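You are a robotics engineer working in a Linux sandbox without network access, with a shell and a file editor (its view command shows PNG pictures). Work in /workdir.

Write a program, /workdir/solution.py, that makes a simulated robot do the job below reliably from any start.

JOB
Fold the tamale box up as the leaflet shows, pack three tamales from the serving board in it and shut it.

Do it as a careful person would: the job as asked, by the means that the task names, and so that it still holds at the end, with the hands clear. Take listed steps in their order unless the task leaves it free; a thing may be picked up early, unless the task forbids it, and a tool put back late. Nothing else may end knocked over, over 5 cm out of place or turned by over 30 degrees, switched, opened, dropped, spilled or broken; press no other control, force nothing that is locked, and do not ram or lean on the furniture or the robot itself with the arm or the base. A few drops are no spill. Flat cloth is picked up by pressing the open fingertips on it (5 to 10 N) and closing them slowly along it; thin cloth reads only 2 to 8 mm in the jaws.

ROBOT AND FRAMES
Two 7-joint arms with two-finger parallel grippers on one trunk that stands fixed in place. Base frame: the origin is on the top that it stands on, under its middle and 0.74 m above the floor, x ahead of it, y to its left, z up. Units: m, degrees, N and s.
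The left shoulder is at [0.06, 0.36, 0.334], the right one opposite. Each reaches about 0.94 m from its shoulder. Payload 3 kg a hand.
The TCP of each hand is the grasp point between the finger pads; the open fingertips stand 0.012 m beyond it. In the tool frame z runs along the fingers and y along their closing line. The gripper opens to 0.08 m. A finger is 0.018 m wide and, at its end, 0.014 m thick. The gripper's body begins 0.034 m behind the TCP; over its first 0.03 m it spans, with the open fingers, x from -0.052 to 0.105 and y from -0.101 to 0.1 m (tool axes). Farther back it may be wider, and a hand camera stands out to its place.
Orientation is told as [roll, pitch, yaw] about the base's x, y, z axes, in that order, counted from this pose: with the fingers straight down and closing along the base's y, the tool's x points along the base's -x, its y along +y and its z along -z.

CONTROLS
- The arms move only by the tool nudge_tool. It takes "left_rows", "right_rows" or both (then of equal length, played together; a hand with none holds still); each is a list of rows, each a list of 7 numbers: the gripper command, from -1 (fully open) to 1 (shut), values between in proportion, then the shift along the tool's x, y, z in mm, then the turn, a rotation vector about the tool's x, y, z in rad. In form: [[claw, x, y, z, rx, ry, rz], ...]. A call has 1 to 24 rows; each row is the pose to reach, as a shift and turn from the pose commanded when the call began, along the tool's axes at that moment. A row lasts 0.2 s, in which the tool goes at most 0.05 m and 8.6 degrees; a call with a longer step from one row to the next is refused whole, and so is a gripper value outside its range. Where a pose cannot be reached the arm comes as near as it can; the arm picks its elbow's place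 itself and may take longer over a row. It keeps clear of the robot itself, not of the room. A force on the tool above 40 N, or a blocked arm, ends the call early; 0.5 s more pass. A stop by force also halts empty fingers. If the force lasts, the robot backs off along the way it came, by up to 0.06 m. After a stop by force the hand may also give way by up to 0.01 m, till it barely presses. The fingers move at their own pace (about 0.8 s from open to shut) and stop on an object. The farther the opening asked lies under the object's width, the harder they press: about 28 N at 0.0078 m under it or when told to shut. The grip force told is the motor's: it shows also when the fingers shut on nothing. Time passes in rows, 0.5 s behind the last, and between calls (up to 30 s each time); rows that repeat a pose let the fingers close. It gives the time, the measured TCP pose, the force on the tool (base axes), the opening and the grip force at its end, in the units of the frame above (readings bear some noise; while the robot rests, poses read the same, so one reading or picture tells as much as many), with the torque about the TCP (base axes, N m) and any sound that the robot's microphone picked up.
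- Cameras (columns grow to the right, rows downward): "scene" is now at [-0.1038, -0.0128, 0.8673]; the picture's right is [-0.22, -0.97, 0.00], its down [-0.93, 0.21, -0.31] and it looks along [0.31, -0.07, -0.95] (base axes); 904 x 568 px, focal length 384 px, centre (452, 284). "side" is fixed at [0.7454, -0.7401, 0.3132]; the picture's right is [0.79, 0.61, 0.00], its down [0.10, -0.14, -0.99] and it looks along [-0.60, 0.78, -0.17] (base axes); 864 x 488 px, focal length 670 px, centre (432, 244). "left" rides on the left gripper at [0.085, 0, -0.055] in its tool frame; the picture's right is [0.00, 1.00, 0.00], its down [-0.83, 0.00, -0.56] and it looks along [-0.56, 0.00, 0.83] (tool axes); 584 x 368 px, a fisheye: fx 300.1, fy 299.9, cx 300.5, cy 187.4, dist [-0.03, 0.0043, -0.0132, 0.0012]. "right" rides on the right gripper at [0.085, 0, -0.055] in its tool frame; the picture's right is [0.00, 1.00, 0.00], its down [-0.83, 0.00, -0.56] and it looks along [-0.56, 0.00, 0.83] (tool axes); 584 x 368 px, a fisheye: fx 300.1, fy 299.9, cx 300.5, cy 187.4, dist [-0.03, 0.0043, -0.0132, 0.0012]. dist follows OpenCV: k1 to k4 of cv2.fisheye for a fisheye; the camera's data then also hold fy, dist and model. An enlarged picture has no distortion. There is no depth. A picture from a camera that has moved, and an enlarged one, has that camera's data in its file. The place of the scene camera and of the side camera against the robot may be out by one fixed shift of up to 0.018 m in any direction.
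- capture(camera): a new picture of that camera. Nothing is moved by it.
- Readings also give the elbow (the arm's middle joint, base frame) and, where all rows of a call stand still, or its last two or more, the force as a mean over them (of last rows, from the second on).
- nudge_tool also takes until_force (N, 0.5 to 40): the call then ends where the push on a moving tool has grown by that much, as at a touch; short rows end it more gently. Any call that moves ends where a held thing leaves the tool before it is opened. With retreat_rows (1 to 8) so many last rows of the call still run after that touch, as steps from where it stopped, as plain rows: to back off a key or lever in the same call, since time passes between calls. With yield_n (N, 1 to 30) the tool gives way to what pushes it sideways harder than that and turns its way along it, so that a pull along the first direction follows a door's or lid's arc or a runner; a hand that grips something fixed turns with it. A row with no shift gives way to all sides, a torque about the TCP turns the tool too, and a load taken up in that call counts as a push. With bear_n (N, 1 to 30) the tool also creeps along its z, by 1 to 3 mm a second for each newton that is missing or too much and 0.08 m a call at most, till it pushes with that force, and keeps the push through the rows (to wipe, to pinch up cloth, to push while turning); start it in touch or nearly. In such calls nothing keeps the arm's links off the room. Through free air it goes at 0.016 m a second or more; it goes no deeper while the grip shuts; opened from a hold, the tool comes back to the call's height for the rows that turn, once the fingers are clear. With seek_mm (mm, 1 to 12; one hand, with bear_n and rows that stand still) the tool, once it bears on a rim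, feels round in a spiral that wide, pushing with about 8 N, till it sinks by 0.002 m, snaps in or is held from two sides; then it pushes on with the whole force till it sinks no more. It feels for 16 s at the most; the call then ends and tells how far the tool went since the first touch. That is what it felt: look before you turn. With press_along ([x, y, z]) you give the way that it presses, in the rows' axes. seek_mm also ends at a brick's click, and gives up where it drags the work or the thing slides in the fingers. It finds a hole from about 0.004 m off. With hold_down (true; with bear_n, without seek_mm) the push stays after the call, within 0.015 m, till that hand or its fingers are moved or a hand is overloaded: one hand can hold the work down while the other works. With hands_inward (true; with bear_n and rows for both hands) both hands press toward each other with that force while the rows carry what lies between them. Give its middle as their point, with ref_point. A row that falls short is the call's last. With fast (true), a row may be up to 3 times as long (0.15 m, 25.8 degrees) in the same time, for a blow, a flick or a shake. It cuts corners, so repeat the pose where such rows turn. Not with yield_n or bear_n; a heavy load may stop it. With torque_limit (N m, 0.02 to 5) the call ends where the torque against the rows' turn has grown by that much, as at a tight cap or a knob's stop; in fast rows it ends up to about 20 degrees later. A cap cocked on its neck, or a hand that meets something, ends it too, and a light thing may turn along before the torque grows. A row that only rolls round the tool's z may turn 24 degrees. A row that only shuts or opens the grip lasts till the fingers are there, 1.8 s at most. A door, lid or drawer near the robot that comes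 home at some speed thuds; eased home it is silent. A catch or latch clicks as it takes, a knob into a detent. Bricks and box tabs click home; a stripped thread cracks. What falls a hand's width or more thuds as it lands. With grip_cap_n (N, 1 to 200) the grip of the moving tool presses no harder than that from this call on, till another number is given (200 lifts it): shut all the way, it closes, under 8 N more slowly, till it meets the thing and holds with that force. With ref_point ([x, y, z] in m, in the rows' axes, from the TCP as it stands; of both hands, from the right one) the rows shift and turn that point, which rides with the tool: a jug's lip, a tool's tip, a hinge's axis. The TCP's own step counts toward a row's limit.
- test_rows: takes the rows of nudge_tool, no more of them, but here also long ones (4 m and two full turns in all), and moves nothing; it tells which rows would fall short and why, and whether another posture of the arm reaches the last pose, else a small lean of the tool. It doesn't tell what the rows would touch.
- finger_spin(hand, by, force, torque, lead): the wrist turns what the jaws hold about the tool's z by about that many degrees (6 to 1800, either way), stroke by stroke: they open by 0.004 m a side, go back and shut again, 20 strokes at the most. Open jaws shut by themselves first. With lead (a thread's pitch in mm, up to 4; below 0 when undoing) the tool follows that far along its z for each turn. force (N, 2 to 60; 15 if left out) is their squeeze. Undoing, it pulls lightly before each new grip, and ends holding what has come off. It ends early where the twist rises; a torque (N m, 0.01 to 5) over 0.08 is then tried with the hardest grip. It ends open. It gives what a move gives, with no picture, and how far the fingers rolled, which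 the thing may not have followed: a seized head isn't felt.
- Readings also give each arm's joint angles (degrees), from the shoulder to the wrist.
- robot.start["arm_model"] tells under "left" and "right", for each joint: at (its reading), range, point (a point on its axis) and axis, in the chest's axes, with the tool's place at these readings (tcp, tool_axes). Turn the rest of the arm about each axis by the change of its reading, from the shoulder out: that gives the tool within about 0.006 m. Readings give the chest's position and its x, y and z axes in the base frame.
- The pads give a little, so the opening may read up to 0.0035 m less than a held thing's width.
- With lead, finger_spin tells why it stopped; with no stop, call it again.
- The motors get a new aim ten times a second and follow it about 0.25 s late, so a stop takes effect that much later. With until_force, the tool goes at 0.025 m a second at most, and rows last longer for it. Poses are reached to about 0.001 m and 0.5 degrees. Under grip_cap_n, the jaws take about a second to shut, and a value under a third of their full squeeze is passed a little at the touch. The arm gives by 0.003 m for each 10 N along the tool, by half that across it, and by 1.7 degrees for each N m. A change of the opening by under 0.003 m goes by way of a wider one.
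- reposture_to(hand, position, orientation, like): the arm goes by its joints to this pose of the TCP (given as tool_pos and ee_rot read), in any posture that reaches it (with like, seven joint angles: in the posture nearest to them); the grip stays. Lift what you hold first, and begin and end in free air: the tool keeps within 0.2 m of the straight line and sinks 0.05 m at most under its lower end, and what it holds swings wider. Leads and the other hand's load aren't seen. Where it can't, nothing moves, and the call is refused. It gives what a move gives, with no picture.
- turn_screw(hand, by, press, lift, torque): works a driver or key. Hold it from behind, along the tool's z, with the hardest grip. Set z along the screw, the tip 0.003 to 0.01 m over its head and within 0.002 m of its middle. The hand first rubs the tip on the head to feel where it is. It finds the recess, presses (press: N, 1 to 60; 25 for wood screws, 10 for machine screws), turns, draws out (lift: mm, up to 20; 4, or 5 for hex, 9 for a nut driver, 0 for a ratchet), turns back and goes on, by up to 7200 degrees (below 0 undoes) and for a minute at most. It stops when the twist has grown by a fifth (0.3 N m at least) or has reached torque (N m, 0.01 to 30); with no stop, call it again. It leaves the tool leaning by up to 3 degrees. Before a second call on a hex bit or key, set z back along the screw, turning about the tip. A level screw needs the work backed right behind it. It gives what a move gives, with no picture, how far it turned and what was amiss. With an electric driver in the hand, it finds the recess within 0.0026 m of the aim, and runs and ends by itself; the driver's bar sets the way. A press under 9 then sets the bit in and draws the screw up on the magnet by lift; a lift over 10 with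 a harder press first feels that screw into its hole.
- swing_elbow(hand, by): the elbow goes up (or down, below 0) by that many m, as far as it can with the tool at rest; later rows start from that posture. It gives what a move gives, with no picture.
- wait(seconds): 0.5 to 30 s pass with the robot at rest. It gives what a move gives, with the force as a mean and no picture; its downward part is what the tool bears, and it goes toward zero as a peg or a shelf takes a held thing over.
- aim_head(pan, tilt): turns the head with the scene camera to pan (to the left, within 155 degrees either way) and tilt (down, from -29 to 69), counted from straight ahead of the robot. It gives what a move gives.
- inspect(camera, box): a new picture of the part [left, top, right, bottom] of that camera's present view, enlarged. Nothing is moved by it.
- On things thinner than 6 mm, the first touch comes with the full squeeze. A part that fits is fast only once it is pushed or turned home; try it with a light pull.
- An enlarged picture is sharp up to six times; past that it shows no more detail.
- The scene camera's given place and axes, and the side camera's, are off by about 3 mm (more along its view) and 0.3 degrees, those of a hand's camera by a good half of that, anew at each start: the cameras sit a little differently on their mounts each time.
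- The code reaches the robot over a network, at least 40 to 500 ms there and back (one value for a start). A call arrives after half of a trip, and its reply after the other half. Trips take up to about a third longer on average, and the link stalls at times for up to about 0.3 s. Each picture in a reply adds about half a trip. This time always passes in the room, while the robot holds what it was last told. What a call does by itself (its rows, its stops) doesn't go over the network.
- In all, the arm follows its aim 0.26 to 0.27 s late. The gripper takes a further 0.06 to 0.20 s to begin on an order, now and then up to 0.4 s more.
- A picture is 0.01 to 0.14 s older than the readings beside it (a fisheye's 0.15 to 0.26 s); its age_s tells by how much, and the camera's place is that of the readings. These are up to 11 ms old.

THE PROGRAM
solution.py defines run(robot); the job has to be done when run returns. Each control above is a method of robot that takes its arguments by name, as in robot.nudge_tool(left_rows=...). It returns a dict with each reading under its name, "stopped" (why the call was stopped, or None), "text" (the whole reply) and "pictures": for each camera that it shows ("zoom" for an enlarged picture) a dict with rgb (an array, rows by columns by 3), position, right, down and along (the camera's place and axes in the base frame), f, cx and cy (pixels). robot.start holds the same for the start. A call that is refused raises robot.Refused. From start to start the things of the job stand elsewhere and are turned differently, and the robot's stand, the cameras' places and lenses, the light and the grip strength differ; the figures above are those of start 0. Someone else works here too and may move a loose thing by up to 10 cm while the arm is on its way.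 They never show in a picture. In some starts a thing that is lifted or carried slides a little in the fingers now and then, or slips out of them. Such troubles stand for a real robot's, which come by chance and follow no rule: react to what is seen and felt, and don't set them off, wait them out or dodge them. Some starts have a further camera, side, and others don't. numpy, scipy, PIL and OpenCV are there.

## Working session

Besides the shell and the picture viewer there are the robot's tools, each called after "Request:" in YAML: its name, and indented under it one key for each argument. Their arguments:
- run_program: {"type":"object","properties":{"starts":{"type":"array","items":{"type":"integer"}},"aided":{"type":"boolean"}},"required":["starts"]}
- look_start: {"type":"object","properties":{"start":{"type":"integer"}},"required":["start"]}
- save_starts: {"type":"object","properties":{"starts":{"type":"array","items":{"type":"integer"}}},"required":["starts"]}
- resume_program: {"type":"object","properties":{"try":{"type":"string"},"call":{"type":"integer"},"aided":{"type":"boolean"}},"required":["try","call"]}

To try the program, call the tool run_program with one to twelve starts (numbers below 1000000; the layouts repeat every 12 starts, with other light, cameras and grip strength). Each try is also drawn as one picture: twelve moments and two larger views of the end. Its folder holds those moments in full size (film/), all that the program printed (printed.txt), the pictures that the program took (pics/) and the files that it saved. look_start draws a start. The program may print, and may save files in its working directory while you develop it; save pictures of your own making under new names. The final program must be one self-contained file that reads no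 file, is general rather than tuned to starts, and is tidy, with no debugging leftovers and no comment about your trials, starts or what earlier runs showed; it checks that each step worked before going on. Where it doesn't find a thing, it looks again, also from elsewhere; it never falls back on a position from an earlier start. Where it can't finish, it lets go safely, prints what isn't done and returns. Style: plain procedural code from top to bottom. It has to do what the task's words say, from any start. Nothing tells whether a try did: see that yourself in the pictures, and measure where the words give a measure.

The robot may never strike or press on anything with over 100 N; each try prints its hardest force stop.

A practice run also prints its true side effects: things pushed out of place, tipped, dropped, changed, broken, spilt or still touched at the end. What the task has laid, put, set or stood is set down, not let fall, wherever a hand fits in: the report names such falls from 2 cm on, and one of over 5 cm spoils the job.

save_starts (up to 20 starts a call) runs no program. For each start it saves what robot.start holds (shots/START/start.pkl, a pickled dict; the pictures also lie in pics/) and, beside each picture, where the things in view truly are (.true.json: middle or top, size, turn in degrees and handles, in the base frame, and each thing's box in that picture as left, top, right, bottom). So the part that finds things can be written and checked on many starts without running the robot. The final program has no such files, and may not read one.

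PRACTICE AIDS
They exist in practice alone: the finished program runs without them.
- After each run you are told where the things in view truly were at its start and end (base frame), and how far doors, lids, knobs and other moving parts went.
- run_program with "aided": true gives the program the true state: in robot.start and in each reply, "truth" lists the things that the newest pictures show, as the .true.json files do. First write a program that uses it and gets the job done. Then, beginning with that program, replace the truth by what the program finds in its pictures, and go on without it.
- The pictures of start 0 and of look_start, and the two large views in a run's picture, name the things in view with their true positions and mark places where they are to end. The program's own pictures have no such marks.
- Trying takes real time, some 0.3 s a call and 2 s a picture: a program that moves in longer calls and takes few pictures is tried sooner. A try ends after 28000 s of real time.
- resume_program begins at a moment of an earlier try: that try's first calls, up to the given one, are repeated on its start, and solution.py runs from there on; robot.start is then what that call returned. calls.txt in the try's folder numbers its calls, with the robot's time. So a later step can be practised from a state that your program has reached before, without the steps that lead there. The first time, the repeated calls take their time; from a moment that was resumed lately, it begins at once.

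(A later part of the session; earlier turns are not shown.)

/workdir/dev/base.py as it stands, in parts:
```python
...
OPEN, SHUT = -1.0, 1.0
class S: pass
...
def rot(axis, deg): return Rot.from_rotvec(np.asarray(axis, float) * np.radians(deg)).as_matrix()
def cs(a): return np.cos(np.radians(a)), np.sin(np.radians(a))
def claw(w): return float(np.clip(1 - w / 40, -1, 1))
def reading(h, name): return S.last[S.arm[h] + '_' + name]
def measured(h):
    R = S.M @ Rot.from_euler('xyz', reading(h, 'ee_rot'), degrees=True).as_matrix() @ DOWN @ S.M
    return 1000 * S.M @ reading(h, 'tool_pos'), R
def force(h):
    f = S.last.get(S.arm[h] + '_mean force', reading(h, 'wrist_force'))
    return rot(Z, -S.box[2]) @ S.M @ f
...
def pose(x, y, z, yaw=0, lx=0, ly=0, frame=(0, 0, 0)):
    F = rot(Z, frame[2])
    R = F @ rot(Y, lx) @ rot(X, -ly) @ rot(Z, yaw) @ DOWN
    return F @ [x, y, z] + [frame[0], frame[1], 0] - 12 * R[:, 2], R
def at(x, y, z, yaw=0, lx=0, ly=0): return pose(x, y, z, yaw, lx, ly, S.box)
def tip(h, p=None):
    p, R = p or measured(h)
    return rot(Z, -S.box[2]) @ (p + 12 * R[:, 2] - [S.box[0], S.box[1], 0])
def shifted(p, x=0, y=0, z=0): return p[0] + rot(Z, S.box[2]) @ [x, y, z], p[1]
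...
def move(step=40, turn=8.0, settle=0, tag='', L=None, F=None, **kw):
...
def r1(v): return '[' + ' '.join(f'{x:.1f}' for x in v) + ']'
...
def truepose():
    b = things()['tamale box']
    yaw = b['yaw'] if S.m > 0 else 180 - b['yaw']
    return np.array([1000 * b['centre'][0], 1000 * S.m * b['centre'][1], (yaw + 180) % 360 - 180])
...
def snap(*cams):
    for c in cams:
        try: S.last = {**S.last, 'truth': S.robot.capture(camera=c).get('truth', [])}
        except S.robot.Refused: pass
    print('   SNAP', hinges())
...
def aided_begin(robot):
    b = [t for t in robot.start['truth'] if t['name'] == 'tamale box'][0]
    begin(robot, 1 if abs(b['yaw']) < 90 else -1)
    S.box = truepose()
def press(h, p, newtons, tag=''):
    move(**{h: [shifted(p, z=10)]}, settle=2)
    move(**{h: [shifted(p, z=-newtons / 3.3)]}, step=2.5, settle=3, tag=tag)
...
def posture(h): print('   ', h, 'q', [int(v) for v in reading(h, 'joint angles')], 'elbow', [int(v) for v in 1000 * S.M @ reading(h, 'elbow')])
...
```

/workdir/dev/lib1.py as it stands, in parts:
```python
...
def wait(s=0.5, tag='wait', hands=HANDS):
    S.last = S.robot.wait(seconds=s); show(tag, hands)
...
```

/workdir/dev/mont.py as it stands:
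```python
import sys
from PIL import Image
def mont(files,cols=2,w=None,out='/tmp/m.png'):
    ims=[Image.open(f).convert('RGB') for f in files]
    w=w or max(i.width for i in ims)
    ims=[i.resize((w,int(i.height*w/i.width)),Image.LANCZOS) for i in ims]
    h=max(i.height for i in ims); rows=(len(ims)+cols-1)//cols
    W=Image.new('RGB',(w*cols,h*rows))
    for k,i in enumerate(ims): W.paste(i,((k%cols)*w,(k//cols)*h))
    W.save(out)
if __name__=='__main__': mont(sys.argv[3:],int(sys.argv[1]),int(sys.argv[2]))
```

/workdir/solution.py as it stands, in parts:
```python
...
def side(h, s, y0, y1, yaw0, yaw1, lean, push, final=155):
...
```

```bash
cd /workdir; ls runs/00*/pics | head -60; ls /tmp/*.png; cat shots/0/pics/000_scene.true.json | head -c 3500
```

```text
runs/002_start8/pics:
000_left.json
000_left.png
000_right.json
000_right.png
000_scene.json
000_scene.png
000_side.json
000_side.png
001_zoom.json
001_zoom.png
002_zoom.json
002_zoom.png
003_zoom.json
003_zoom.png
004_zoom.json
004_zoom.png
005_zoom.json
005_zoom.png
006_zoom.json
006_zoom.png
007_zoom.json
007_zoom.png
008_zoom.json
008_zoom.png
009_zoom.json
009_zoom.png

runs/003_start8/pics:
000_left.json
000_left.png
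000_right.json
000_right.png
000_scene.json
000_scene.png
000_side.json
000_side.png
010_left.json
010_left.png
011_right.json
011_right.png
012_scene.json
012_scene.png
013_side.json
013_side.png

runs/004_start0/pics:
000_left.json
000_left.png
000_right.json
000_right.png
000_scene.json
000_scene.png
000_side.json
000_side.png
002_scene.json
002_scene.png
003_side.json
003_side.png
005_scene.json
/tmp/m.png
/tmp/m0.png
/tmp/m1.png
{"time_s": 0.0, "things": [{"name": "tamale box", "centre": [0.153, 0.098, 0.002], "size": [0.173, 0.148, 0.003], "yaw": -8.0, "tilt": 0, "foot_top_z": [0.0, 0.003], "box": [344, 276, 411, 354]}, {"name": "tamale", "centre": [0.072, -0.195, 0.022], "size": [0.036, 0.104, 0.02], "yaw": 5.0, "tilt": 0, "foot_top_z": [0.012, 0.032], "box": [486, 304, 533, 330]}, {"name": "tamale box inside", "top": [0.153, 0.1, 0.003], "size": [0.146, 0.111], "yaw": -8.0}, {"name": "tamale", "centre": [0.154, -0.195, 0.022], "size": [0.036, 0.104, 0.02], "yaw": 0.0, "tilt": 0, "foot_top_z": [0.012, 0.032], "box": [477, 273, 523, 295]}, {"name": "tamale", "centre": [0.236, -0.195, 0.022], "size": [0.036, 0.104, 0.02], "yaw": -5.0, "tilt": 0, "foot_top_z": [0.012, 0.032], "box": [469, 243, 513, 261]}, {"name": "tamale box right side", "centre": [0.265, 0.083, 0.002], "moves": "turns", "axis": [-0.13, -0.99, 0.0], "pivot": [0.239, 0.087, 0.002], "now": -0.0, "shut_open": [90.0, 0.0], "box": [346, 256, 406, 281]}, {"name": "tamale box right back ear", "centre": [0.278, 0.182, 0.002], "handles": [[0.277, 0.205, 0.002]], "moves": "turns", "axis": [0.99, -0.13, 0.0], "pivot": [0.275, 0.153, 0.002], "now": 0.0, "shut_open": [90.0, 0.0], "box": [321, 261, 346, 282]}]}
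```

```bash
cd /workdir; python dev/mont.py 3 620 runs/002_start8/pics/00[1-9]_zoom.png
```

```text
(no output)
```

View /tmp/m.png

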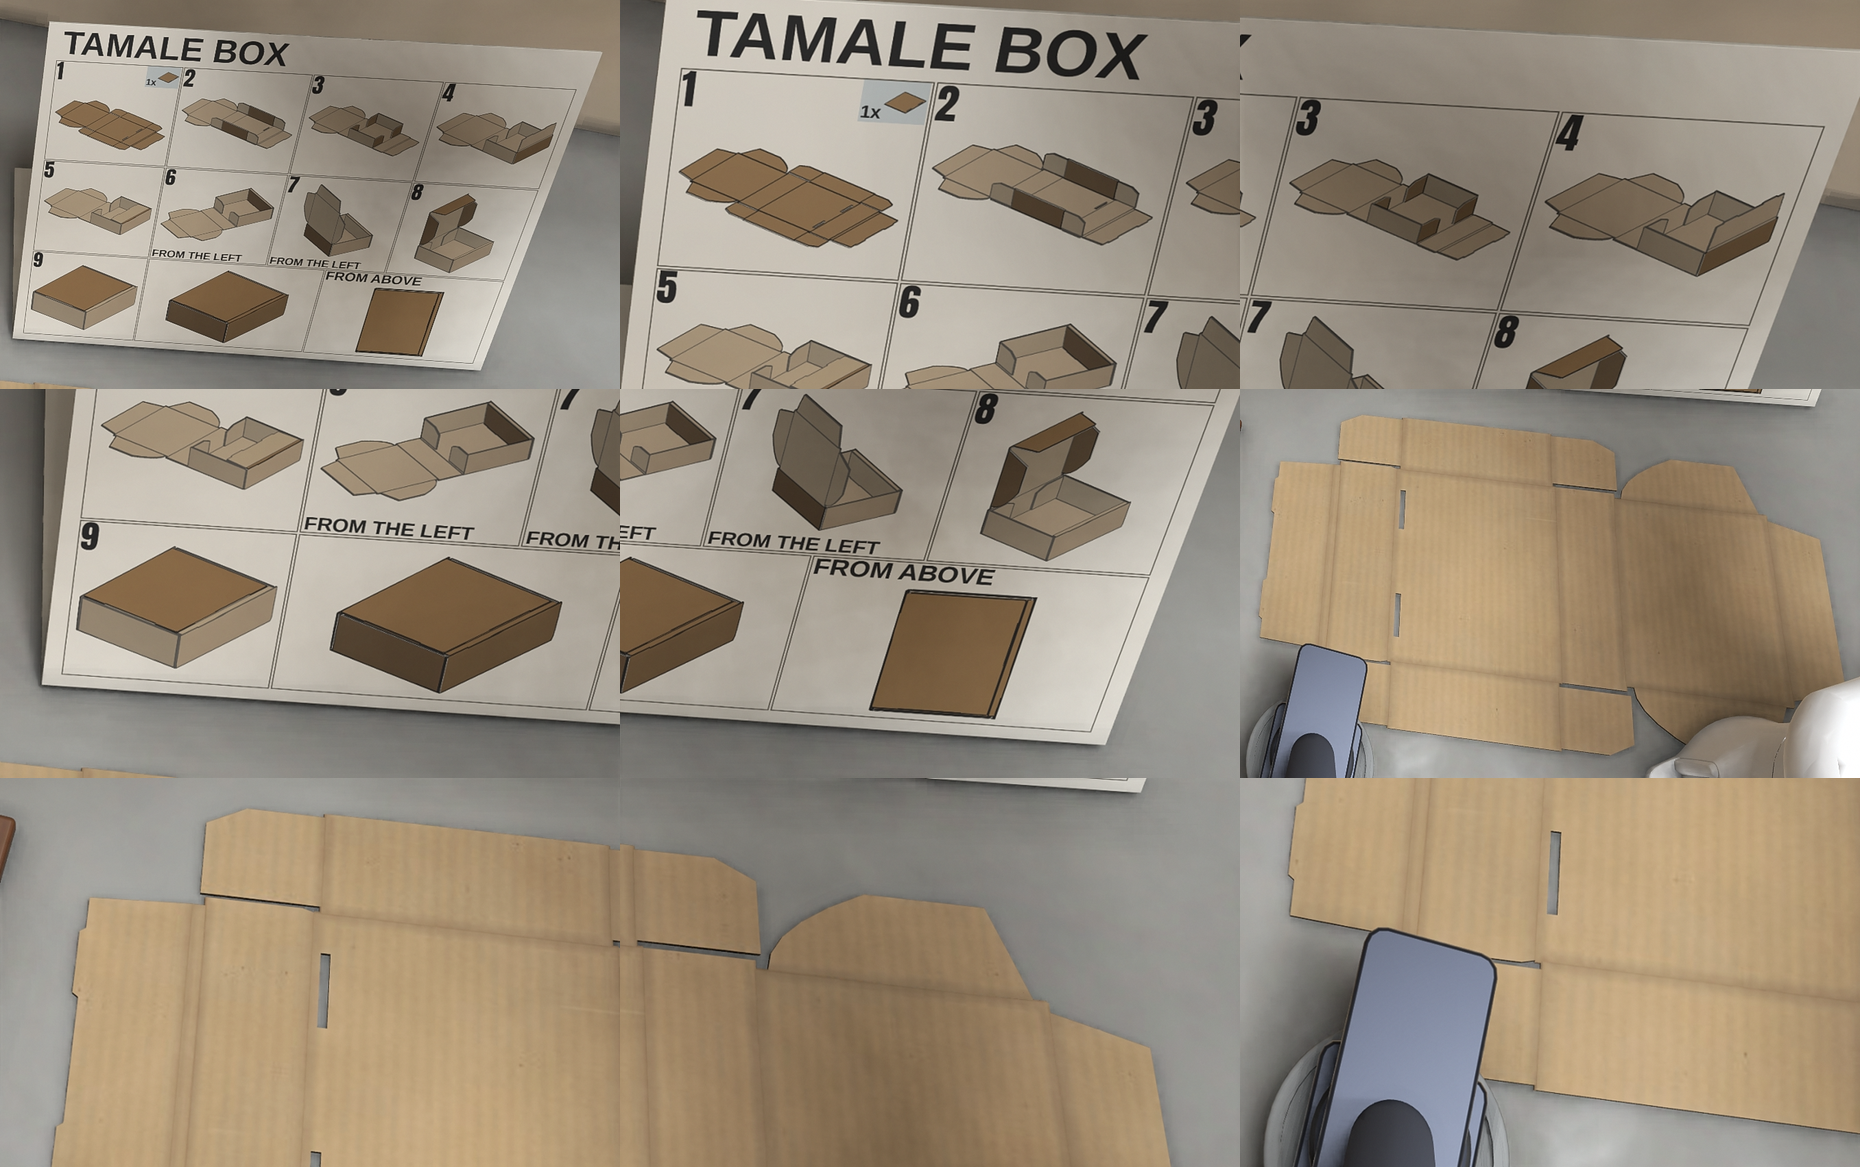

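```bash
cd /workdir; python dev/mont.py 4 480 shots/{0,1,2,3,4,5,6,7,8,9,10,11}/pics/000_scene.png
```

```text
(no output)
```

View /tmp/m.png

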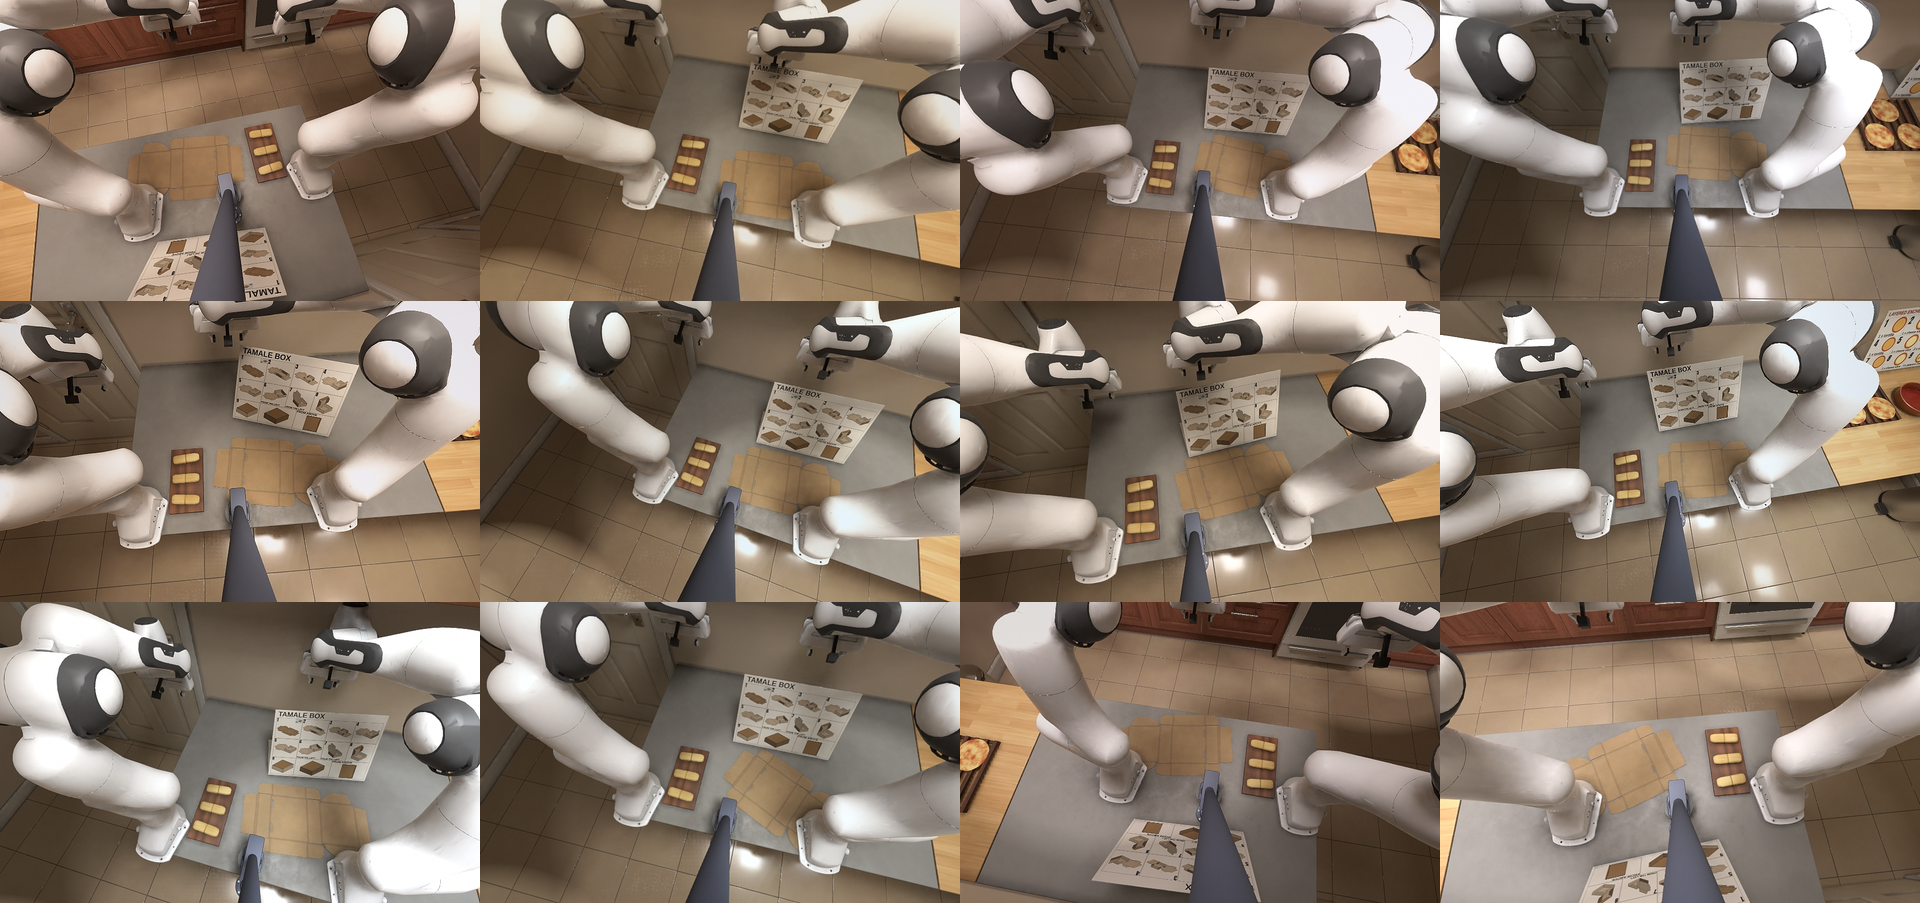

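```bash
cd /workdir; cp dev/ops.py dev/ops_old.py; cat > dev/ops.py <<'EOF'
def locate():
    S.last = S.robot.wait(seconds=0.5); S.box = truepose()
def lift(h, dz=60):
    move(**{h: [shifted(S.cmd[h], z=dz)]}, step=25)
PARK = {'L': (420, 200, 200, -60), 'F': (400, -170, 200, 45)}
def reset(h):
    p, R = measured(h); side = 1 if h == 'L' else -1
    az = np.degrees(np.arctan2(360 - side * p[1], p[0] - 60))
    yaw = np.degrees(np.arctan2(-R[1, 0], -R[0, 0]))
    S.last = S.robot.reposture_to(hand=S.arm[h], position=list(S.M @ p / 1000), orientation=reading(h, 'ee_rot'), like=[az, -15, 0, 150, 0, 40, az + side * yaw])
    S.cmd[h] = measured(h)
def park(*hands, via=()):
    move(**{h: list(via) + [pose(*PARK[h])] for h in hands}, settle=1)
    for h in hands:
        if abs(reading(h, 'joint angles')[2]) > 30: reset(h)
def drag(goal, h='F', yaw=0, x=0, y=0):
    for k in range(5):
        d = np.array(goal) - S.box[:2]; n = np.hypot(*d)
        if n < 6: return
        move(**{h: [(*at(x, y, 75, yaw), OPEN)]})
        press(h, at(x, y, 3, yaw), 6)
        move(**{h: [(S.cmd[h][0] + [*(d / n * (n / 0.85 + 3)), 0], S.cmd[h][1])]}, step=6, settle=2, tag='drag')
        lift(h, 75); locate()
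def twist(goal):
    spots = {'L': (60, 20, -45), 'F': (-20, -150, 70)}
    move(**{h: [(*at(x, y, 75, yaw), SHUT), at(x, y, 13, yaw)] for h, (x, y, yaw) in spots.items()}, settle=2)
    move(**{h: [at(x, y, 1.0, yaw)] for h, (x, y, yaw) in spots.items()}, step=2.5, settle=3, tag='press')
    start = S.box
    move(**{h: [pose(x, y, 1.0, yaw, frame=start + t * (goal - start)) for t in np.linspace(0, 1, 5)[1:]] for h, (x, y, yaw) in spots.items()}, step=5, settle=2, tag='twist')
    move(**{h: [shifted(S.cmd[h], z=75)] for h in spots}, step=25); locate()
def against(point, normals, yaw, lx=0, ly=0):
    """Pose whose shut fingertips touch the planes through a point (box frame)."""
    R = pose(0, 0, 0, yaw, lx, ly)[1]; point = np.array(point, float)
    for n in normals:
        v = -R.T @ n
        point = point + n * (5.5 * abs(v[0]) + 14 * abs(v[1]) - 3.5 * v[2] + 3.5 * np.hypot(v[0], v[2]))
    return at(*point, yaw, lx, ly)
def raise_flap(h, hinge, u, width, hand0, hand1, slide, push, final):
    go = lambda path, **kw: move(**{h: path}, **kw)
    hinge = np.array([*hinge, 0.0]); along = np.cross(Z, u); hand0 = np.array(hand0, float); hand1 = np.array(hand1, float)
    edge = lambda out, z: against(hinge + u * out + Z * z, [u, Z], *hand0)
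    go([(*edge(width + 5, 70), SHUT), edge(width + 5, 12)], settle=1)
    go([edge(width + 5, 3.5)], step=3, settle=2)
    go([edge(width + 5, -0.6)], step=0.6, settle=1, tag='land')
    out = width - push / 3
    go([edge(out, -0.6)], step=1, settle=3, tag='push')
    for k in range(3):
        miss = push - u @ force(h)
        if miss < 2: break
        out -= min(miss / 2.5, 4)
        go([edge(out, -0.6)], step=1, settle=3, tag='push')
    off = u @ (tip(h) - tip(h, edge(width, 0))) + 0.5
    S.box[:2] += (rot(Z, S.box[2]) @ u * off)[:2]; out -= off
    go([edge(out + 4 * cs(a)[1] - width * (1 - cs(a)[0]), -0.6 + (width - 4) * cs(a)[1]) for a in np.arange(2.5, 41, 2.5)], settle=2, tag='arc40')
    def face(a, r, t=1):
        c, n = cs(a); normal = n * u - c * Z
        return against(hinge + along * slide * t + 1.5 * (Z + normal) + r * (c * u + n * Z), [normal], *(hand0 + (hand1 - hand0) * t))
    go([edge(width / 2, 30), face(80, 32, 0.3), face(90, 30, 0.7), face(100, 28)], step=5, settle=2, tag='100')
    go([face(a, 30) for a in (115, 130, 140, final)], step=3, settle=3, tag='over')
    clear = lambda z: against(hinge + along * slide + u * 14 + Z * z, [u], hand1[0])
    go([face(a, 30) for a in (120, 90)] + [clear(32), clear(75)], step=10, settle=1, tag='back')
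EOF
cat > dev/e18.py <<'EOF'
def main(robot):
    aided_begin(robot); S.allow = 2
    park('L', 'F')
    drag([150, 105])
    for k in range(3):
        if abs(S.box[2]) > 4: twist(np.array([165, 110, 0.0]))
    park('L')
    drag([175, 110])
    move(F=[at(-100, 20, 100, 25, 10)])
    move(L=[at(100, 20, 130, -45), (*at(75, 20, 70, -45), OPEN)], settle=1)
    press('L', at(75, 20, 3, -45), 27, tag='hold'); posture('L')
    raise_flap('F', (-86.5, 20), -X, 52, (25, 10, 0), (0, 0, 0), 20, 14, 150); posture('F')
    snap('side')
EOF
cat dev/base.py dev/ops.py dev/e18.py > solution.py
```

```text
(no output)
```

Request:
run_program:
  starts: [9]
  aided: true

```text
start 9: the program ran to its end; ended at 18 s after 10 calls; force stops 1, the hardest at 50 N; side effects: none; picture: runs/025_start9/film.png
truly, at the start (base frame, m): tamale box middle [0.168, -0.154, 0.002], turned 154.0 degrees; tamale middle [0.064, 0.195, 0.022], turned 175.0 degrees; tamale box inside top [0.167, -0.156, 0.003], turned 154.0 degrees; tamale middle [0.228, 0.195, 0.022], turned -175.0 degrees; tamale middle [0.146, 0.195, 0.022], turned -180.0 degrees; box leaflet middle [0.446, -0.17, 0.133], turned -90.0 degrees; door lever middle [0.772, 0.612, 0.281], turned to -0.0 degrees (shut 0.0, open 40.0); tamale box left front ear middle [0.313, -0.113, 0.002], turned to -0.0 degrees (shut 90.0, open 0.0)
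truly, at the end (base frame, m): tamale box middle [0.034, -0.143, 0.002], turned 176.0 degrees; tamale middle [0.064, 0.195, 0.022], turned 175.0 degrees; tamale box inside top [0.034, -0.145, 0.003], turned 176.0 degrees; tamale middle [0.228, 0.195, 0.022], turned -175.0 degrees; tamale middle [0.146, 0.195, 0.022], turned -180.0 degrees; tamale box front wall middle [0.04, -0.042, 0.002], turned to 0.0 degrees (shut 90.0, open 0.0); tamale box left side middle [0.147, -0.15, 0.002], turned to 0.0 degrees (shut 90.0, open 0.0); tamale box back wall middle [0.028, -0.244, 0.002], turned to -0.0 degrees (shut 90.0, open 0.0); tamale box right side middle [-0.079, -0.136, 0.002], turned to -0.0 degrees (shut 90.0, open 0.0); tamale box wall top middle [0.042, -0.013, 0.002], turned to 0.0 degrees (shut 90.0, open 0.0); tamale box left front ear middle [0.153, -0.05, 0.002], turned to 0.0 degrees (shut 90.0, open 0.0); tamale box left back ear middle [0.14, -0.25, 0.002], turned to 0.1 degrees (shut 90.0, open 0.0); tamale box right front ear middle [-0.073, -0.036, 0.002], turned to 0.0 degrees (shut 90.0, open 0.0); tamale box inner wall middle [0.044, 0.017, 0.002], turned to 0.0 degrees (shut 90.0, open 0.0); tamale box right back ear middle [-0.085, -0.236, 0.002], turned to 0.1 degrees (shut 90.0, open 0.0); tamale box lid middle [0.022, -0.339, 0.002], turned to -0.0 degrees (shut 90.0, open 0.0)
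truly, parts that move: door lever turns from 0 (shut) to 40 (open) degrees: -0 at the start, -0 to -0 on the way, -0 at the end; tamale box left front ear turns from 90 (shut) to 0 (open) degrees: -0 at the start, -0 to -0 on the way, 0 at the end; tamale box left side turns from 90 (shut) to 0 (open) degrees: -0 at the start, -0 to -0 on the way, 0 at the end; tamale box left back ear turns from 90 (shut) to 0 (open) degrees: 0.1 at the start, 0.1 to 0.1 on the way, 0.1 at the end; tamale box left lid wing turns from 90 (shut) to 0 (open) degrees: 0 at the start, 0 to 0 on the way, 0 at the end; tamale box inner wall turns from 90 (shut) to 0 (open) degrees: 0 at the start, 0 to 0 on the way, 0 at the end; tamale box front wall turns from 90 (shut) to 0 (open) degrees: -0 at the start, -0 to -0 on the way, 0 at the end; tamale box wall top turns from 90 (shut) to 0 (open) degrees: 0 at the start, 0 to 0 on the way, 0 at the end
 t=4 F=[41.3 -251.4 156.7] e=[41.3 -251.4 81.7] f=[-0.6 -0.1 -0.1] stopped in row 6 (right hand): the force on the tool passed its limit at 50 N (the readings are from after the stop); the commanded pose is now the measured one | box=[58.0 176.0 9.0]
    L q [19, -15, 3, 152, 7, 45, -44] elbow [52, 355, 664]
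    F q [26, -9, 25, 157, 10, 29, 6] elbow [64, -317, 659]
drag t=12 F=[-45.7 -45.8 3.4] e=[0.8 -1.2 2.2] f=[2.0 0.4 7.2]  | box=[34.0 143.0 4.0]
   SHORT  [('left ', "row 4 (row 4: the arm would meet the robot's body; short by 0.01 m and 2.0 degrees)")]
    L q [18, -16, 3, 153, 6, 45, -43] elbow [47, 360, 660]
    F q [34, 31, 52, 134, -46, 35, 118] elbow [192, -183, 578]
   SHORT  [('left ', "row 1 (row 1: the arm would meet the robot's body; short by 0.027 m and 1.0 degrees)")]
    L q [18, -16, 3, 153, 6, 44, -43] elbow [47, 360, 660]
    F q [35, 32, 51, 134, -47, 34, 118] elbow [193, -184, 573]
   SNAP box=[34.0 143.0 4.0]
ABORTED
```

```bash
cd /workdir; cat runs/025_start9/calls.txt; cat runs/025_start9/printed.txt | cut -c1-200; ls runs/025_start9/film; python dev/mont.py 3 620 runs/025_start9/film/0[0-5]*
```

```text
1 2.5 s nudge_tool
2 4.2 s nudge_tool
3 6.8 s nudge_tool
4 9.0 s nudge_tool
5 12.2 s nudge_tool
6 13.4 s nudge_tool
7 14.5 s wait
8 16.9 s nudge_tool
9 17.7 s nudge_tool
10 17.8 s capture
 t=4 F=[41.3 -251.4 156.7] e=[41.3 -251.4 81.7] f=[-0.6 -0.1 -0.1] stopped in row 6 (right hand): the force on the tool passed its limit at 50 N (the readings are from after the stop); the commanded p
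    L q [19, -15, 3, 152, 7, 45, -44] elbow [52, 355, 664]
    F q [26, -9, 25, 157, 10, 29, 6] elbow [64, -317, 659]
drag t=12 F=[-45.7 -45.8 3.4] e=[0.8 -1.2 2.2] f=[2.0 0.4 7.2]  | box=[34.0 143.0 4.0]
   SHORT  [('left ', "row 4 (row 4: the arm would meet the robot's body; short by 0.01 m and 2.0 degrees)")]
    L q [18, -16, 3, 153, 6, 45, -43] elbow [47, 360, 660]
    F q [34, 31, 52, 134, -46, 35, 118] elbow [192, -183, 578]
   SHORT  [('left ', "row 1 (row 1: the arm would meet the robot's body; short by 0.027 m and 1.0 degrees)")]
    L q [18, -16, 3, 153, 6, 44, -43] elbow [47, 360, 660]
    F q [35, 32, 51, 134, -47, 34, 118] elbow [193, -184, 573]
   SNAP box=[34.0 143.0 4.0]
ABORTED
00_0s.png
01_0s.png
02_7s.png
03_7s.png
04_7s.png
05_12s.png
06_12s.png
07_18s.png
08_18s.png
09_18s.png
10_18s.png
11_18s.png
```

View /tmp/m.png

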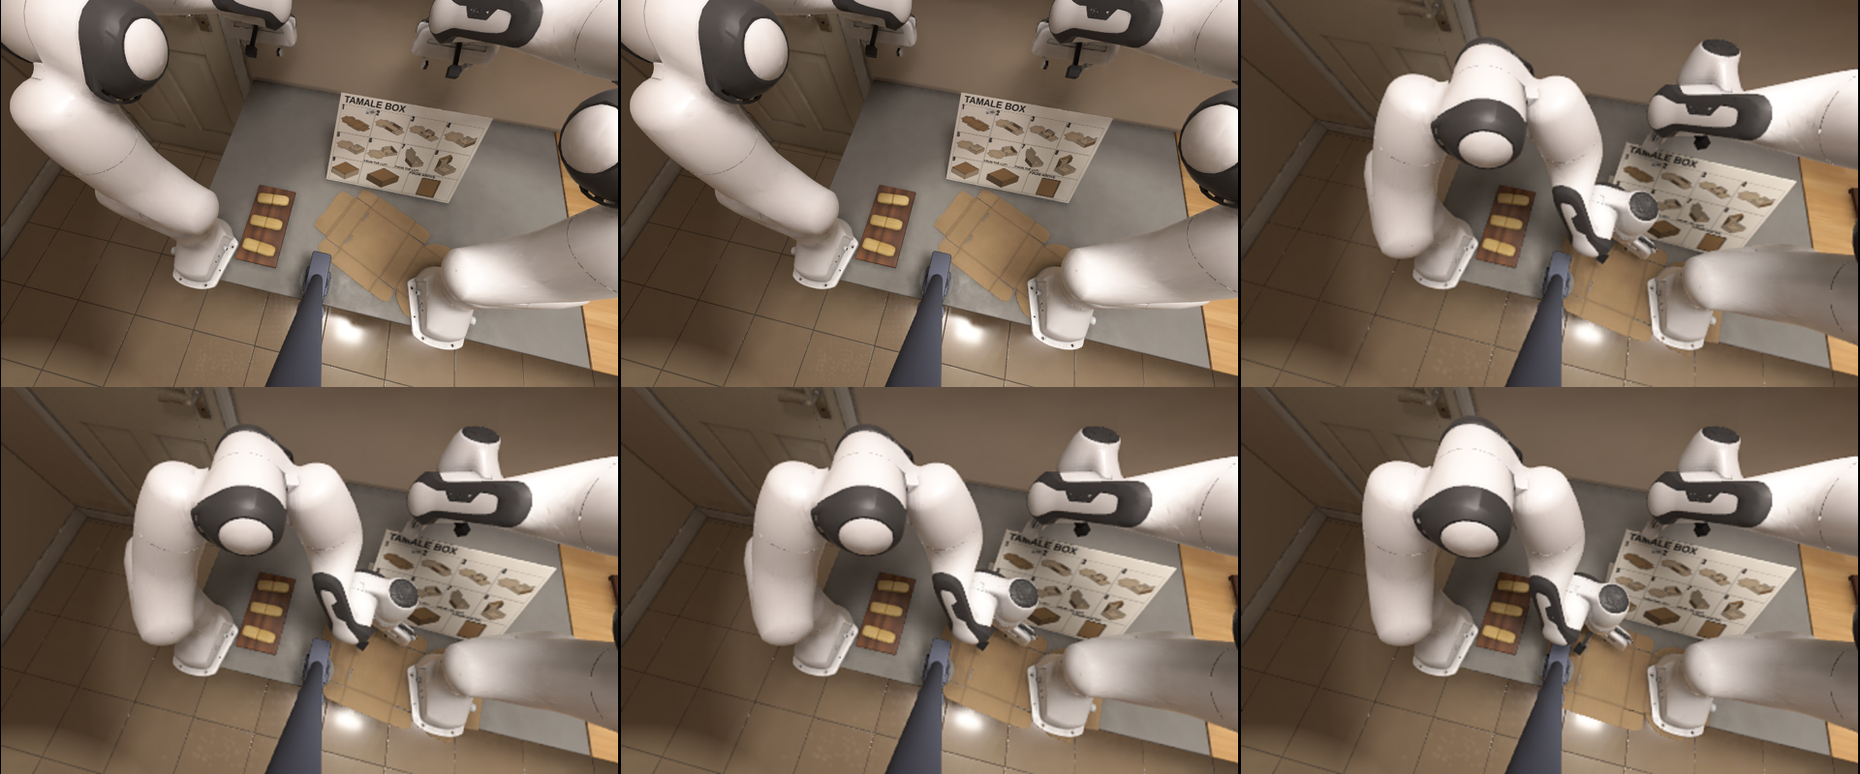

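```bash
cd /workdir; python - <<'EOF'
s=open('dev/ops.py').read()
a=s.index('def drag'); b=s.index('def against')
s=s[:a]+'''OUTLINE = np.array([(80, -186), (87, -128), (127, -128), (138, -109), (138, 112), (126, 243), (82, 265), (65, 310)] * 2, float) * np.repeat([[1, 1], [-1, 1]], 8, 0)
def spot(x, y):
    """The place on the flat blank (box frame) nearest to a place on the table."""
    p = (rot(Z, -S.box[2]) @ [x - S.box[0], y - S.box[1], 0])[:2]
    return min((np.clip(p, lo, hi) for lo, hi in (([-118, -55], [118, 55]), ([-62, -162], [62, 230]))), key=lambda q: np.hypot(*(q - p)))
def slide(goal, spots):
    start = S.box
    move(**{h: [(*at(x, y, 75, yaw - start[2]), SHUT), at(x, y, 13, yaw - start[2])] for h, (x, y, yaw) in spots.items()}, settle=2)
    move(**{h: [at(x, y, 1.0, yaw - start[2])] for h, (x, y, yaw) in spots.items()}, step=2.5, settle=3, tag='press')
    move(**{h: [pose(x, y, 1.0, yaw - start[2], frame=start + t * (goal - start)) for t in np.linspace(0, 1, 5)[1:]] for h, (x, y, yaw) in spots.items()}, step=5, settle=2, tag='slide')
    move(**{h: [shifted(S.cmd[h], z=75)] for h in spots}, step=25); locate()
def fetch(goal):
    for k in range(7):
        turned = OUTLINE @ rot(Z, S.box[2])[:2, :2].T
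        target = np.array([min(goal[0], 312 - turned[:, 0].max()), goal[1], S.box[2]])
        if np.hypot(*(target - S.box)[:2]) > (5 if abs(S.box[2]) < 3 else 30):
            slide(S.box + 1.1 * (target - S.box), {'F': (*spot(170, 40), 30)})
        elif abs(S.box[2]) >= 3:
            if measured('L')[0][2] > 200: move(L=[pose(270, 110, 150, -60)])
            slide(np.array([target[0], target[1], 0.0]), {'L': (*spot(240, 110), -60), 'F': (*spot(170, -40), 70)})
        else: return
'''+s[b:]
s=s.replace("PARK = {'L': (420, 200, 200, -60), 'F': (400, -170, 200, 45)}","PARK = {'L': (390, 170, 300, -60), 'F': (380, -170, 200, 45)}")
open('dev/ops.py','w').write(s)
EOF
cat > dev/e18.py <<'EOF'
def main(robot):
    aided_begin(robot); S.allow = 1
    move(**{h: [(np.r_[S.cmd[h][0][:2], 330], S.cmd[h][1])] for h in 'LF'})
    park('L', 'F')
    move(F=[pose(220, -20, 150, 30)]); locate()
    fetch([175, 110])
    move(F=[at(-100, 20, 100, 25, 10)])
    move(L=[pose(270, 110, 130, -45), (*at(75, 20, 70, -45), OPEN)], settle=1)
    press('L', at(75, 20, 3, -45), 27, tag='hold'); posture('L')
    raise_flap('F', (-86.5, 20), -X, 52, (25, 10, 0), (0, 0, 0), 20, 14, 150); posture('F')
    snap('side')
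EOF
cat dev/base.py dev/ops.py dev/e18.py > solution.py
```

```text
(no output)
```

Request:
run_program:
  starts: [9]
  aided: true

```text
start 9: the program ran to its end; ended at 26 s after 14 calls; force stops 2, the hardest at 40 N; side effects: tamale box is still touched; tamale box inner is still touched; picture: runs/026_start9/film.png
truly, at the start (base frame, m): tamale box middle [0.168, -0.154, 0.002], turned 154.0 degrees; tamale middle [0.064, 0.195, 0.022], turned 175.0 degrees; tamale box inside top [0.167, -0.156, 0.003], turned 154.0 degrees; tamale middle [0.228, 0.195, 0.022], turned -175.0 degrees; tamale middle [0.146, 0.195, 0.022], turned -180.0 degrees; box leaflet middle [0.446, -0.17, 0.133], turned -90.0 degrees; door lever middle [0.772, 0.612, 0.281], turned to -0.0 degrees (shut 0.0, open 40.0); tamale box left front ear middle [0.313, -0.113, 0.002], turned to -0.0 degrees (shut 90.0, open 0.0)
truly, at the end (base frame, m): tamale box middle [0.143, -0.114, 0.002], turned 160.0 degrees; tamale middle [0.064, 0.195, 0.022], turned 175.0 degrees; tamale box inside top [0.143, -0.116, 0.003], turned 160.0 degrees; tamale middle [0.146, 0.195, 0.022], turned -180.0 degrees; tamale box inner wall middle [0.197, 0.036, 0.002], turned to 0.1 degrees (shut 90.0, open 0.0); tamale box wall top middle [0.187, 0.009, 0.002], turned to -0.1 degrees (shut 90.0, open 0.0); tamale box left side middle [0.25, -0.152, 0.002], turned to 0.0 degrees (shut 90.0, open 0.0); tamale box left front ear middle [0.283, -0.058, 0.002], turned to 0.0 degrees (shut 90.0, open 0.0); tamale box front wall middle [0.177, -0.019, 0.002], turned to 0.0 degrees (shut 90.0, open 0.0); tamale box right front ear middle [0.071, 0.018, 0.002], turned to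 0.0 degrees (shut 90.0, open 0.0); tamale box left back ear middle [0.216, -0.247, 0.002], turned to 0.0 degrees (shut 90.0, open 0.0); serving board middle [0.146, 0.195, 0.006], turned -90.0 degrees; tamale box right side middle [0.037, -0.076, 0.002], turned to 0.0 degrees (shut 90.0, open 0.0); tamale box back wall middle [0.109, -0.209, 0.002], turned to 0.0 degrees (shut 90.0, open 0.0); box leaflet middle [0.446, -0.17, 0.133], turned -90.0 degrees; tamale box right back ear middle [0.003, -0.17, 0.002], turned to 0.0 degrees (shut 90.0, open 0.0)
truly, parts that move: door lever turns from 0 (shut) to 40 (open) degrees: -0 at the start, -0 to -0 on the way, -0 at the end; tamale box left front ear turns from 90 (shut) to 0 (open) degrees: -0 at the start, -0 to -0 on the way, 0 at the end; tamale box inner wall turns from 90 (shut) to 0 (open) degrees: -0 at the start, -0 to 0.1 on the way, 0.1 at the end; tamale box wall top turns from 90 (shut) to 0 (open) degrees: -0 at the start, -0.1 to 0.3 on the way, -0.1 at the end; tamale box left side turns from 90 (shut) to 0 (open) degrees: -0 at the start, -0 to -0 on the way, 0 at the end; tamale box front wall turns from 90 (shut) to 0 (open) degrees: -0 at the start, -0 to -0 on the way, 0 at the end; tamale box left back ear turns from 90 (shut) to 0 (open) degrees: 0 at the start, 0 to 0 on the way, 0 at the end; tamale box right front ear turns from 90 (shut) to 0 (open) degrees: -0 at the start, -0 to -0 on the way, 0 at the end
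press t=12 F=[-48.8 -103.7 3.3] e=[-0.6 -0.3 2.3] f=[-1.4 -1.0 7.9]  | box=[168.0 155.0 26.0]
slide t=15 F=[-95.8 -132.5 3.3] e=[1.1 1.0 2.3] f=[2.2 1.0 6.3]  | box=[146.0 115.0 24.0]
press t=24 L=[84.1 -41.9 3.6] e=[0.3 0.9 2.6] f=[0.0 0.1 0.3] F=[-41.3 -151.0 3.4] e=[-0.2 0.3 2.4] f=[0.2 -0.5 -0.7] stopped in row 6 (right hand): the force on the tool passed its limit at 40 N (the readings are from after the stop); the commanded pose is now the measured one | box=[146.0 115.0 24.0]
    L q [53, 17, -8, 165, -36, -4, 22] elbow [172, 231, 608]
    F q [48, 20, 9, 157, -58, 3, 45] elbow [173, -211, 598]
slide t=25 L=[77.0 -52.3 3.3] e=[23.9 23.7 2.3] f=[0.0 0.0 1.3] F=[-56.3 -146.9 3.5] e=[48.9 -22.6 2.5] f=[0.5 -0.2 -0.2] stopped in row 6 (right hand): the force on the tool passed its limit at 40 N (the readings are from after the stop); the commanded pose is now the measured one | box=[143.0 114.0 20.0]
    L q [52, 18, -6, 164, -38, -2, 19] elbow [175, 226, 609]
    F q [53, 19, 6, 158, -59, 2, 54] elbow [163, -204, 605]
   SNAP box=[143.0 114.0 20.0]
ABORTED
```

```bash
cd /workdir; cat > dev/e19.py <<'EOF'
def quiet(**kw):
    try: move(**kw); return 'X' if S.last['stopped'] else '.'
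    except Abort: return 'A'
def main(robot):
    global posture, show
    aided_begin(robot); S.allow = 999
    move(**{h: [(np.r_[S.cmd[h][0][:2], 330], S.cmd[h][1])] for h in 'LF'})
    park('L', 'F')
    move(F=[pose(220, -20, 150, 30)]); locate()
    posture = lambda h: None; show = lambda *a: None
    for name, x, y, z in (('floor', 20, -20, 3), ('hinge', 85, -20, 3), ('table', 20, -215, 0)):
        for w in (0, 4, 30):
            out = ''
            move(F=[(*at(x, y, 20, 30), claw(w))], settle=3)
            for step in (2.5, 2.5, 4, 4, 1.2):
                out += quiet(F=[at(x, y, z - 2, 30)], step=step, settle=2)
                out += quiet(F=[at(x, y, z + 8, 30)], step=8) and ''
            out += ' slide '
            quiet(F=[at(x, y, z + 2, 30)], step=3); quiet(F=[at(x, y, z - 2, 30)], step=0.8, settle=1)
            for step in (2, 5, 8):
                out += quiet(F=[at(x - 16, y, z - 2, 30), at(x, y, z - 2, 30)], step=step)
            quiet(F=[at(x, y, 20, 30)], step=8); locate()
            print(name, w, out, r1(S.box))
EOF
cat dev/base.py dev/ops.py dev/e19.py > solution.py
```

```text
(no output)
```

Request:
run_program:
  starts: [7]
  aided: true

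```text
start 7: the program ran to its end; ended at 271 s after 166 calls; force stops 19, the hardest at 40 N; side effects: none; picture: runs/027_start7/film.png
truly, at the start (base frame, m): tamale box middle [0.139, -0.133, 0.002], turned 174.0 degrees; tamale middle [0.146, 0.195, 0.022], turned -180.0 degrees; tamale box inside top [0.139, -0.135, 0.003], turned 174.0 degrees; tamale middle [0.228, 0.195, 0.022], turned -175.0 degrees; tamale middle [0.064, 0.195, 0.022], turned 175.0 degrees; box leaflet middle [0.466, -0.182, 0.133], turned -87.0 degrees; door lever middle [0.772, 0.612, 0.281], turned to -0.0 degrees (shut 0.0, open 40.0); tamale box left front ear middle [0.261, -0.045, 0.002], turned to -0.0 degrees (shut 90.0, open 0.0); serving board middle [0.146, 0.195, 0.006], turned -90.0 degrees; tamale box left side middle [0.252, -0.144, 0.002], turned to -0.0 degrees (shut 90.0, open 0.0)
truly, at the end (base frame, m): tamale box middle [0.132, -0.171, 0.002], turned 175.0 degrees; tamale middle [0.146, 0.195, 0.022], turned -180.0 degrees; tamale box inside top [0.132, -0.172, 0.003], turned 175.0 degrees; tamale middle [0.228, 0.195, 0.022], turned -175.0 degrees; tamale middle [0.064, 0.195, 0.022], turned 175.0 degrees; tamale box inner wall middle [0.145, -0.011, 0.002], turned to 0.0 degrees (shut 90.0, open 0.0); tamale box wall top middle [0.143, -0.041, 0.002], turned to -0.0 degrees (shut 90.0, open 0.0); tamale box front wall middle [0.14, -0.07, 0.002], turned to 0.0 degrees (shut 90.0, open 0.0); tamale box left front ear middle [0.253, -0.08, 0.002], turned to 0.1 degrees (shut 90.0, open 0.0); serving board middle [0.146, 0.195, 0.006], turned -90.0 degrees; tamale box right front ear middle [0.028, -0.062, 0.002], turned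 to 0.1 degrees (shut 90.0, open 0.0); tamale box left side middle [0.245, -0.18, 0.002], turned to 0.0 degrees (shut 90.0, open 0.0); box leaflet middle [0.466, -0.182, 0.133], turned -87.0 degrees; tamale box right side middle [0.02, -0.162, 0.002], turned to 0.1 degrees (shut 90.0, open 0.0); tamale box back wall middle [0.124, -0.271, 0.002], turned to -0.0 degrees (shut 90.0, open 0.0); tamale box left back ear middle [0.237, -0.279, 0.002], turned to 0.3 degrees (shut 90.0, open 0.0)
truly, parts that move: door lever turns from 0 (shut) to 40 (open) degrees: -0 at the start, -0 to -0 on the way, -0 at the end; tamale box left front ear turns from 90 (shut) to 0 (open) degrees: -0 at the start, -0 to 0.1 on the way, 0.1 at the end; tamale box left side turns from 90 (shut) to 0 (open) degrees: -0 at the start, -0 to 0.1 on the way, 0 at the end; tamale box inner wall turns from 90 (shut) to 0 (open) degrees: -0 at the start, -0 to -0 on the way, 0 at the end; tamale box left back ear turns from 90 (shut) to 0 (open) degrees: 0 at the start, 0 to 0.3 on the way, 0.3 at the end; tamale box wall top turns from 90 (shut) to 0 (open) degrees: -0 at the start, -0 to -0 on the way, -0 at the end; tamale box front wall turns from 90 (shut) to 0 (open) degrees: -0 at the start, -0 to 0.1 on the way, 0 at the end; tamale box left lid wing turns from 90 (shut) to 0 (open) degrees: 0 at the start, 0 to 0.1 on the way, 0.1 at the end
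floor 0 ..... slide ..X [137.0 139.0 5.0]
floor 4 ..... slide ... [134.0 145.0 5.0]
floor 30 ..... slide ..X [138.0 153.0 5.0]
hinge 0 ..... slide ..X [135.0 159.0 5.0]
hinge 4 ..... slide ..X [132.0 164.0 5.0]
hinge 30 ..... slide ..X [133.0 169.0 5.0]
table 0 ...X. slide XXX [133.0 169.0 5.0]
table 4 ..XX. slide XX. [133.0 169.0 5.0]
table 30 X.... slide XXX [132.0 171.0 5.0]
```

```bash
cd /workdir; cat > dev/e20.py <<'EOF'
def main(robot):
    global posture
    aided_begin(robot); S.allow = 99
    posture = lambda h: None
    move(**{h: [(np.r_[S.cmd[h][0][:2], 330], S.cmd[h][1])] for h in 'LF'})
    park('L', 'F')
    move(F=[pose(220, -20, 150, 30)]); locate()
    move(F=[(*at(-120, 20, 100, 90), SHUT)])
    move(L=[pose(270, 110, 130, -45), (*at(60, 10, 70, -45), OPEN)], settle=1)
    press('L', at(60, 10, 3, -45), 27, tag='hold')
    for name, hand, w, shift in (('outer', (90, 0, 0), 0, 0), ('inner', (90, -5, 0), 40, 34), ('corner', (30, 0, 0), 0, 0)):
        for push in (5, 8, 12):
            if w:
                R = pose(0, 0, 0, *hand)[1]; side = R[:, 1] * np.sign(R[0, 1])
                edge = lambda out, z: at(*(np.array([-86.5 - out, 10, z]) + side * w / 2 + Z * 14 * side[2]), *hand)
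            else: edge = lambda out, z: against(np.array([-86.5 - out, 10, z]), [-X, Z], *hand)
            move(F=[(*edge(56, 20), claw(w))], settle=2); locate()
            move(F=[edge(56, 4), edge(56, 0.7)], step=4, settle=2)
            move(F=[edge(52 - push / 3, 0.7)], step=1.2, settle=3, tag=f'{name} {push} push')
            move(F=[edge(52 - push / 3, 9)], step=1.5, settle=1, tag='   lift')
            move(F=[edge(58, 9), edge(58, 20)], step=8)
            if force('L')[2] < 15: move(L=[at(60, 10, -5, -45)], step=2.5, settle=2, tag='rehold')
EOF
cat dev/base.py dev/ops.py dev/e20.py > solution.py
```

```text
(no output)
```

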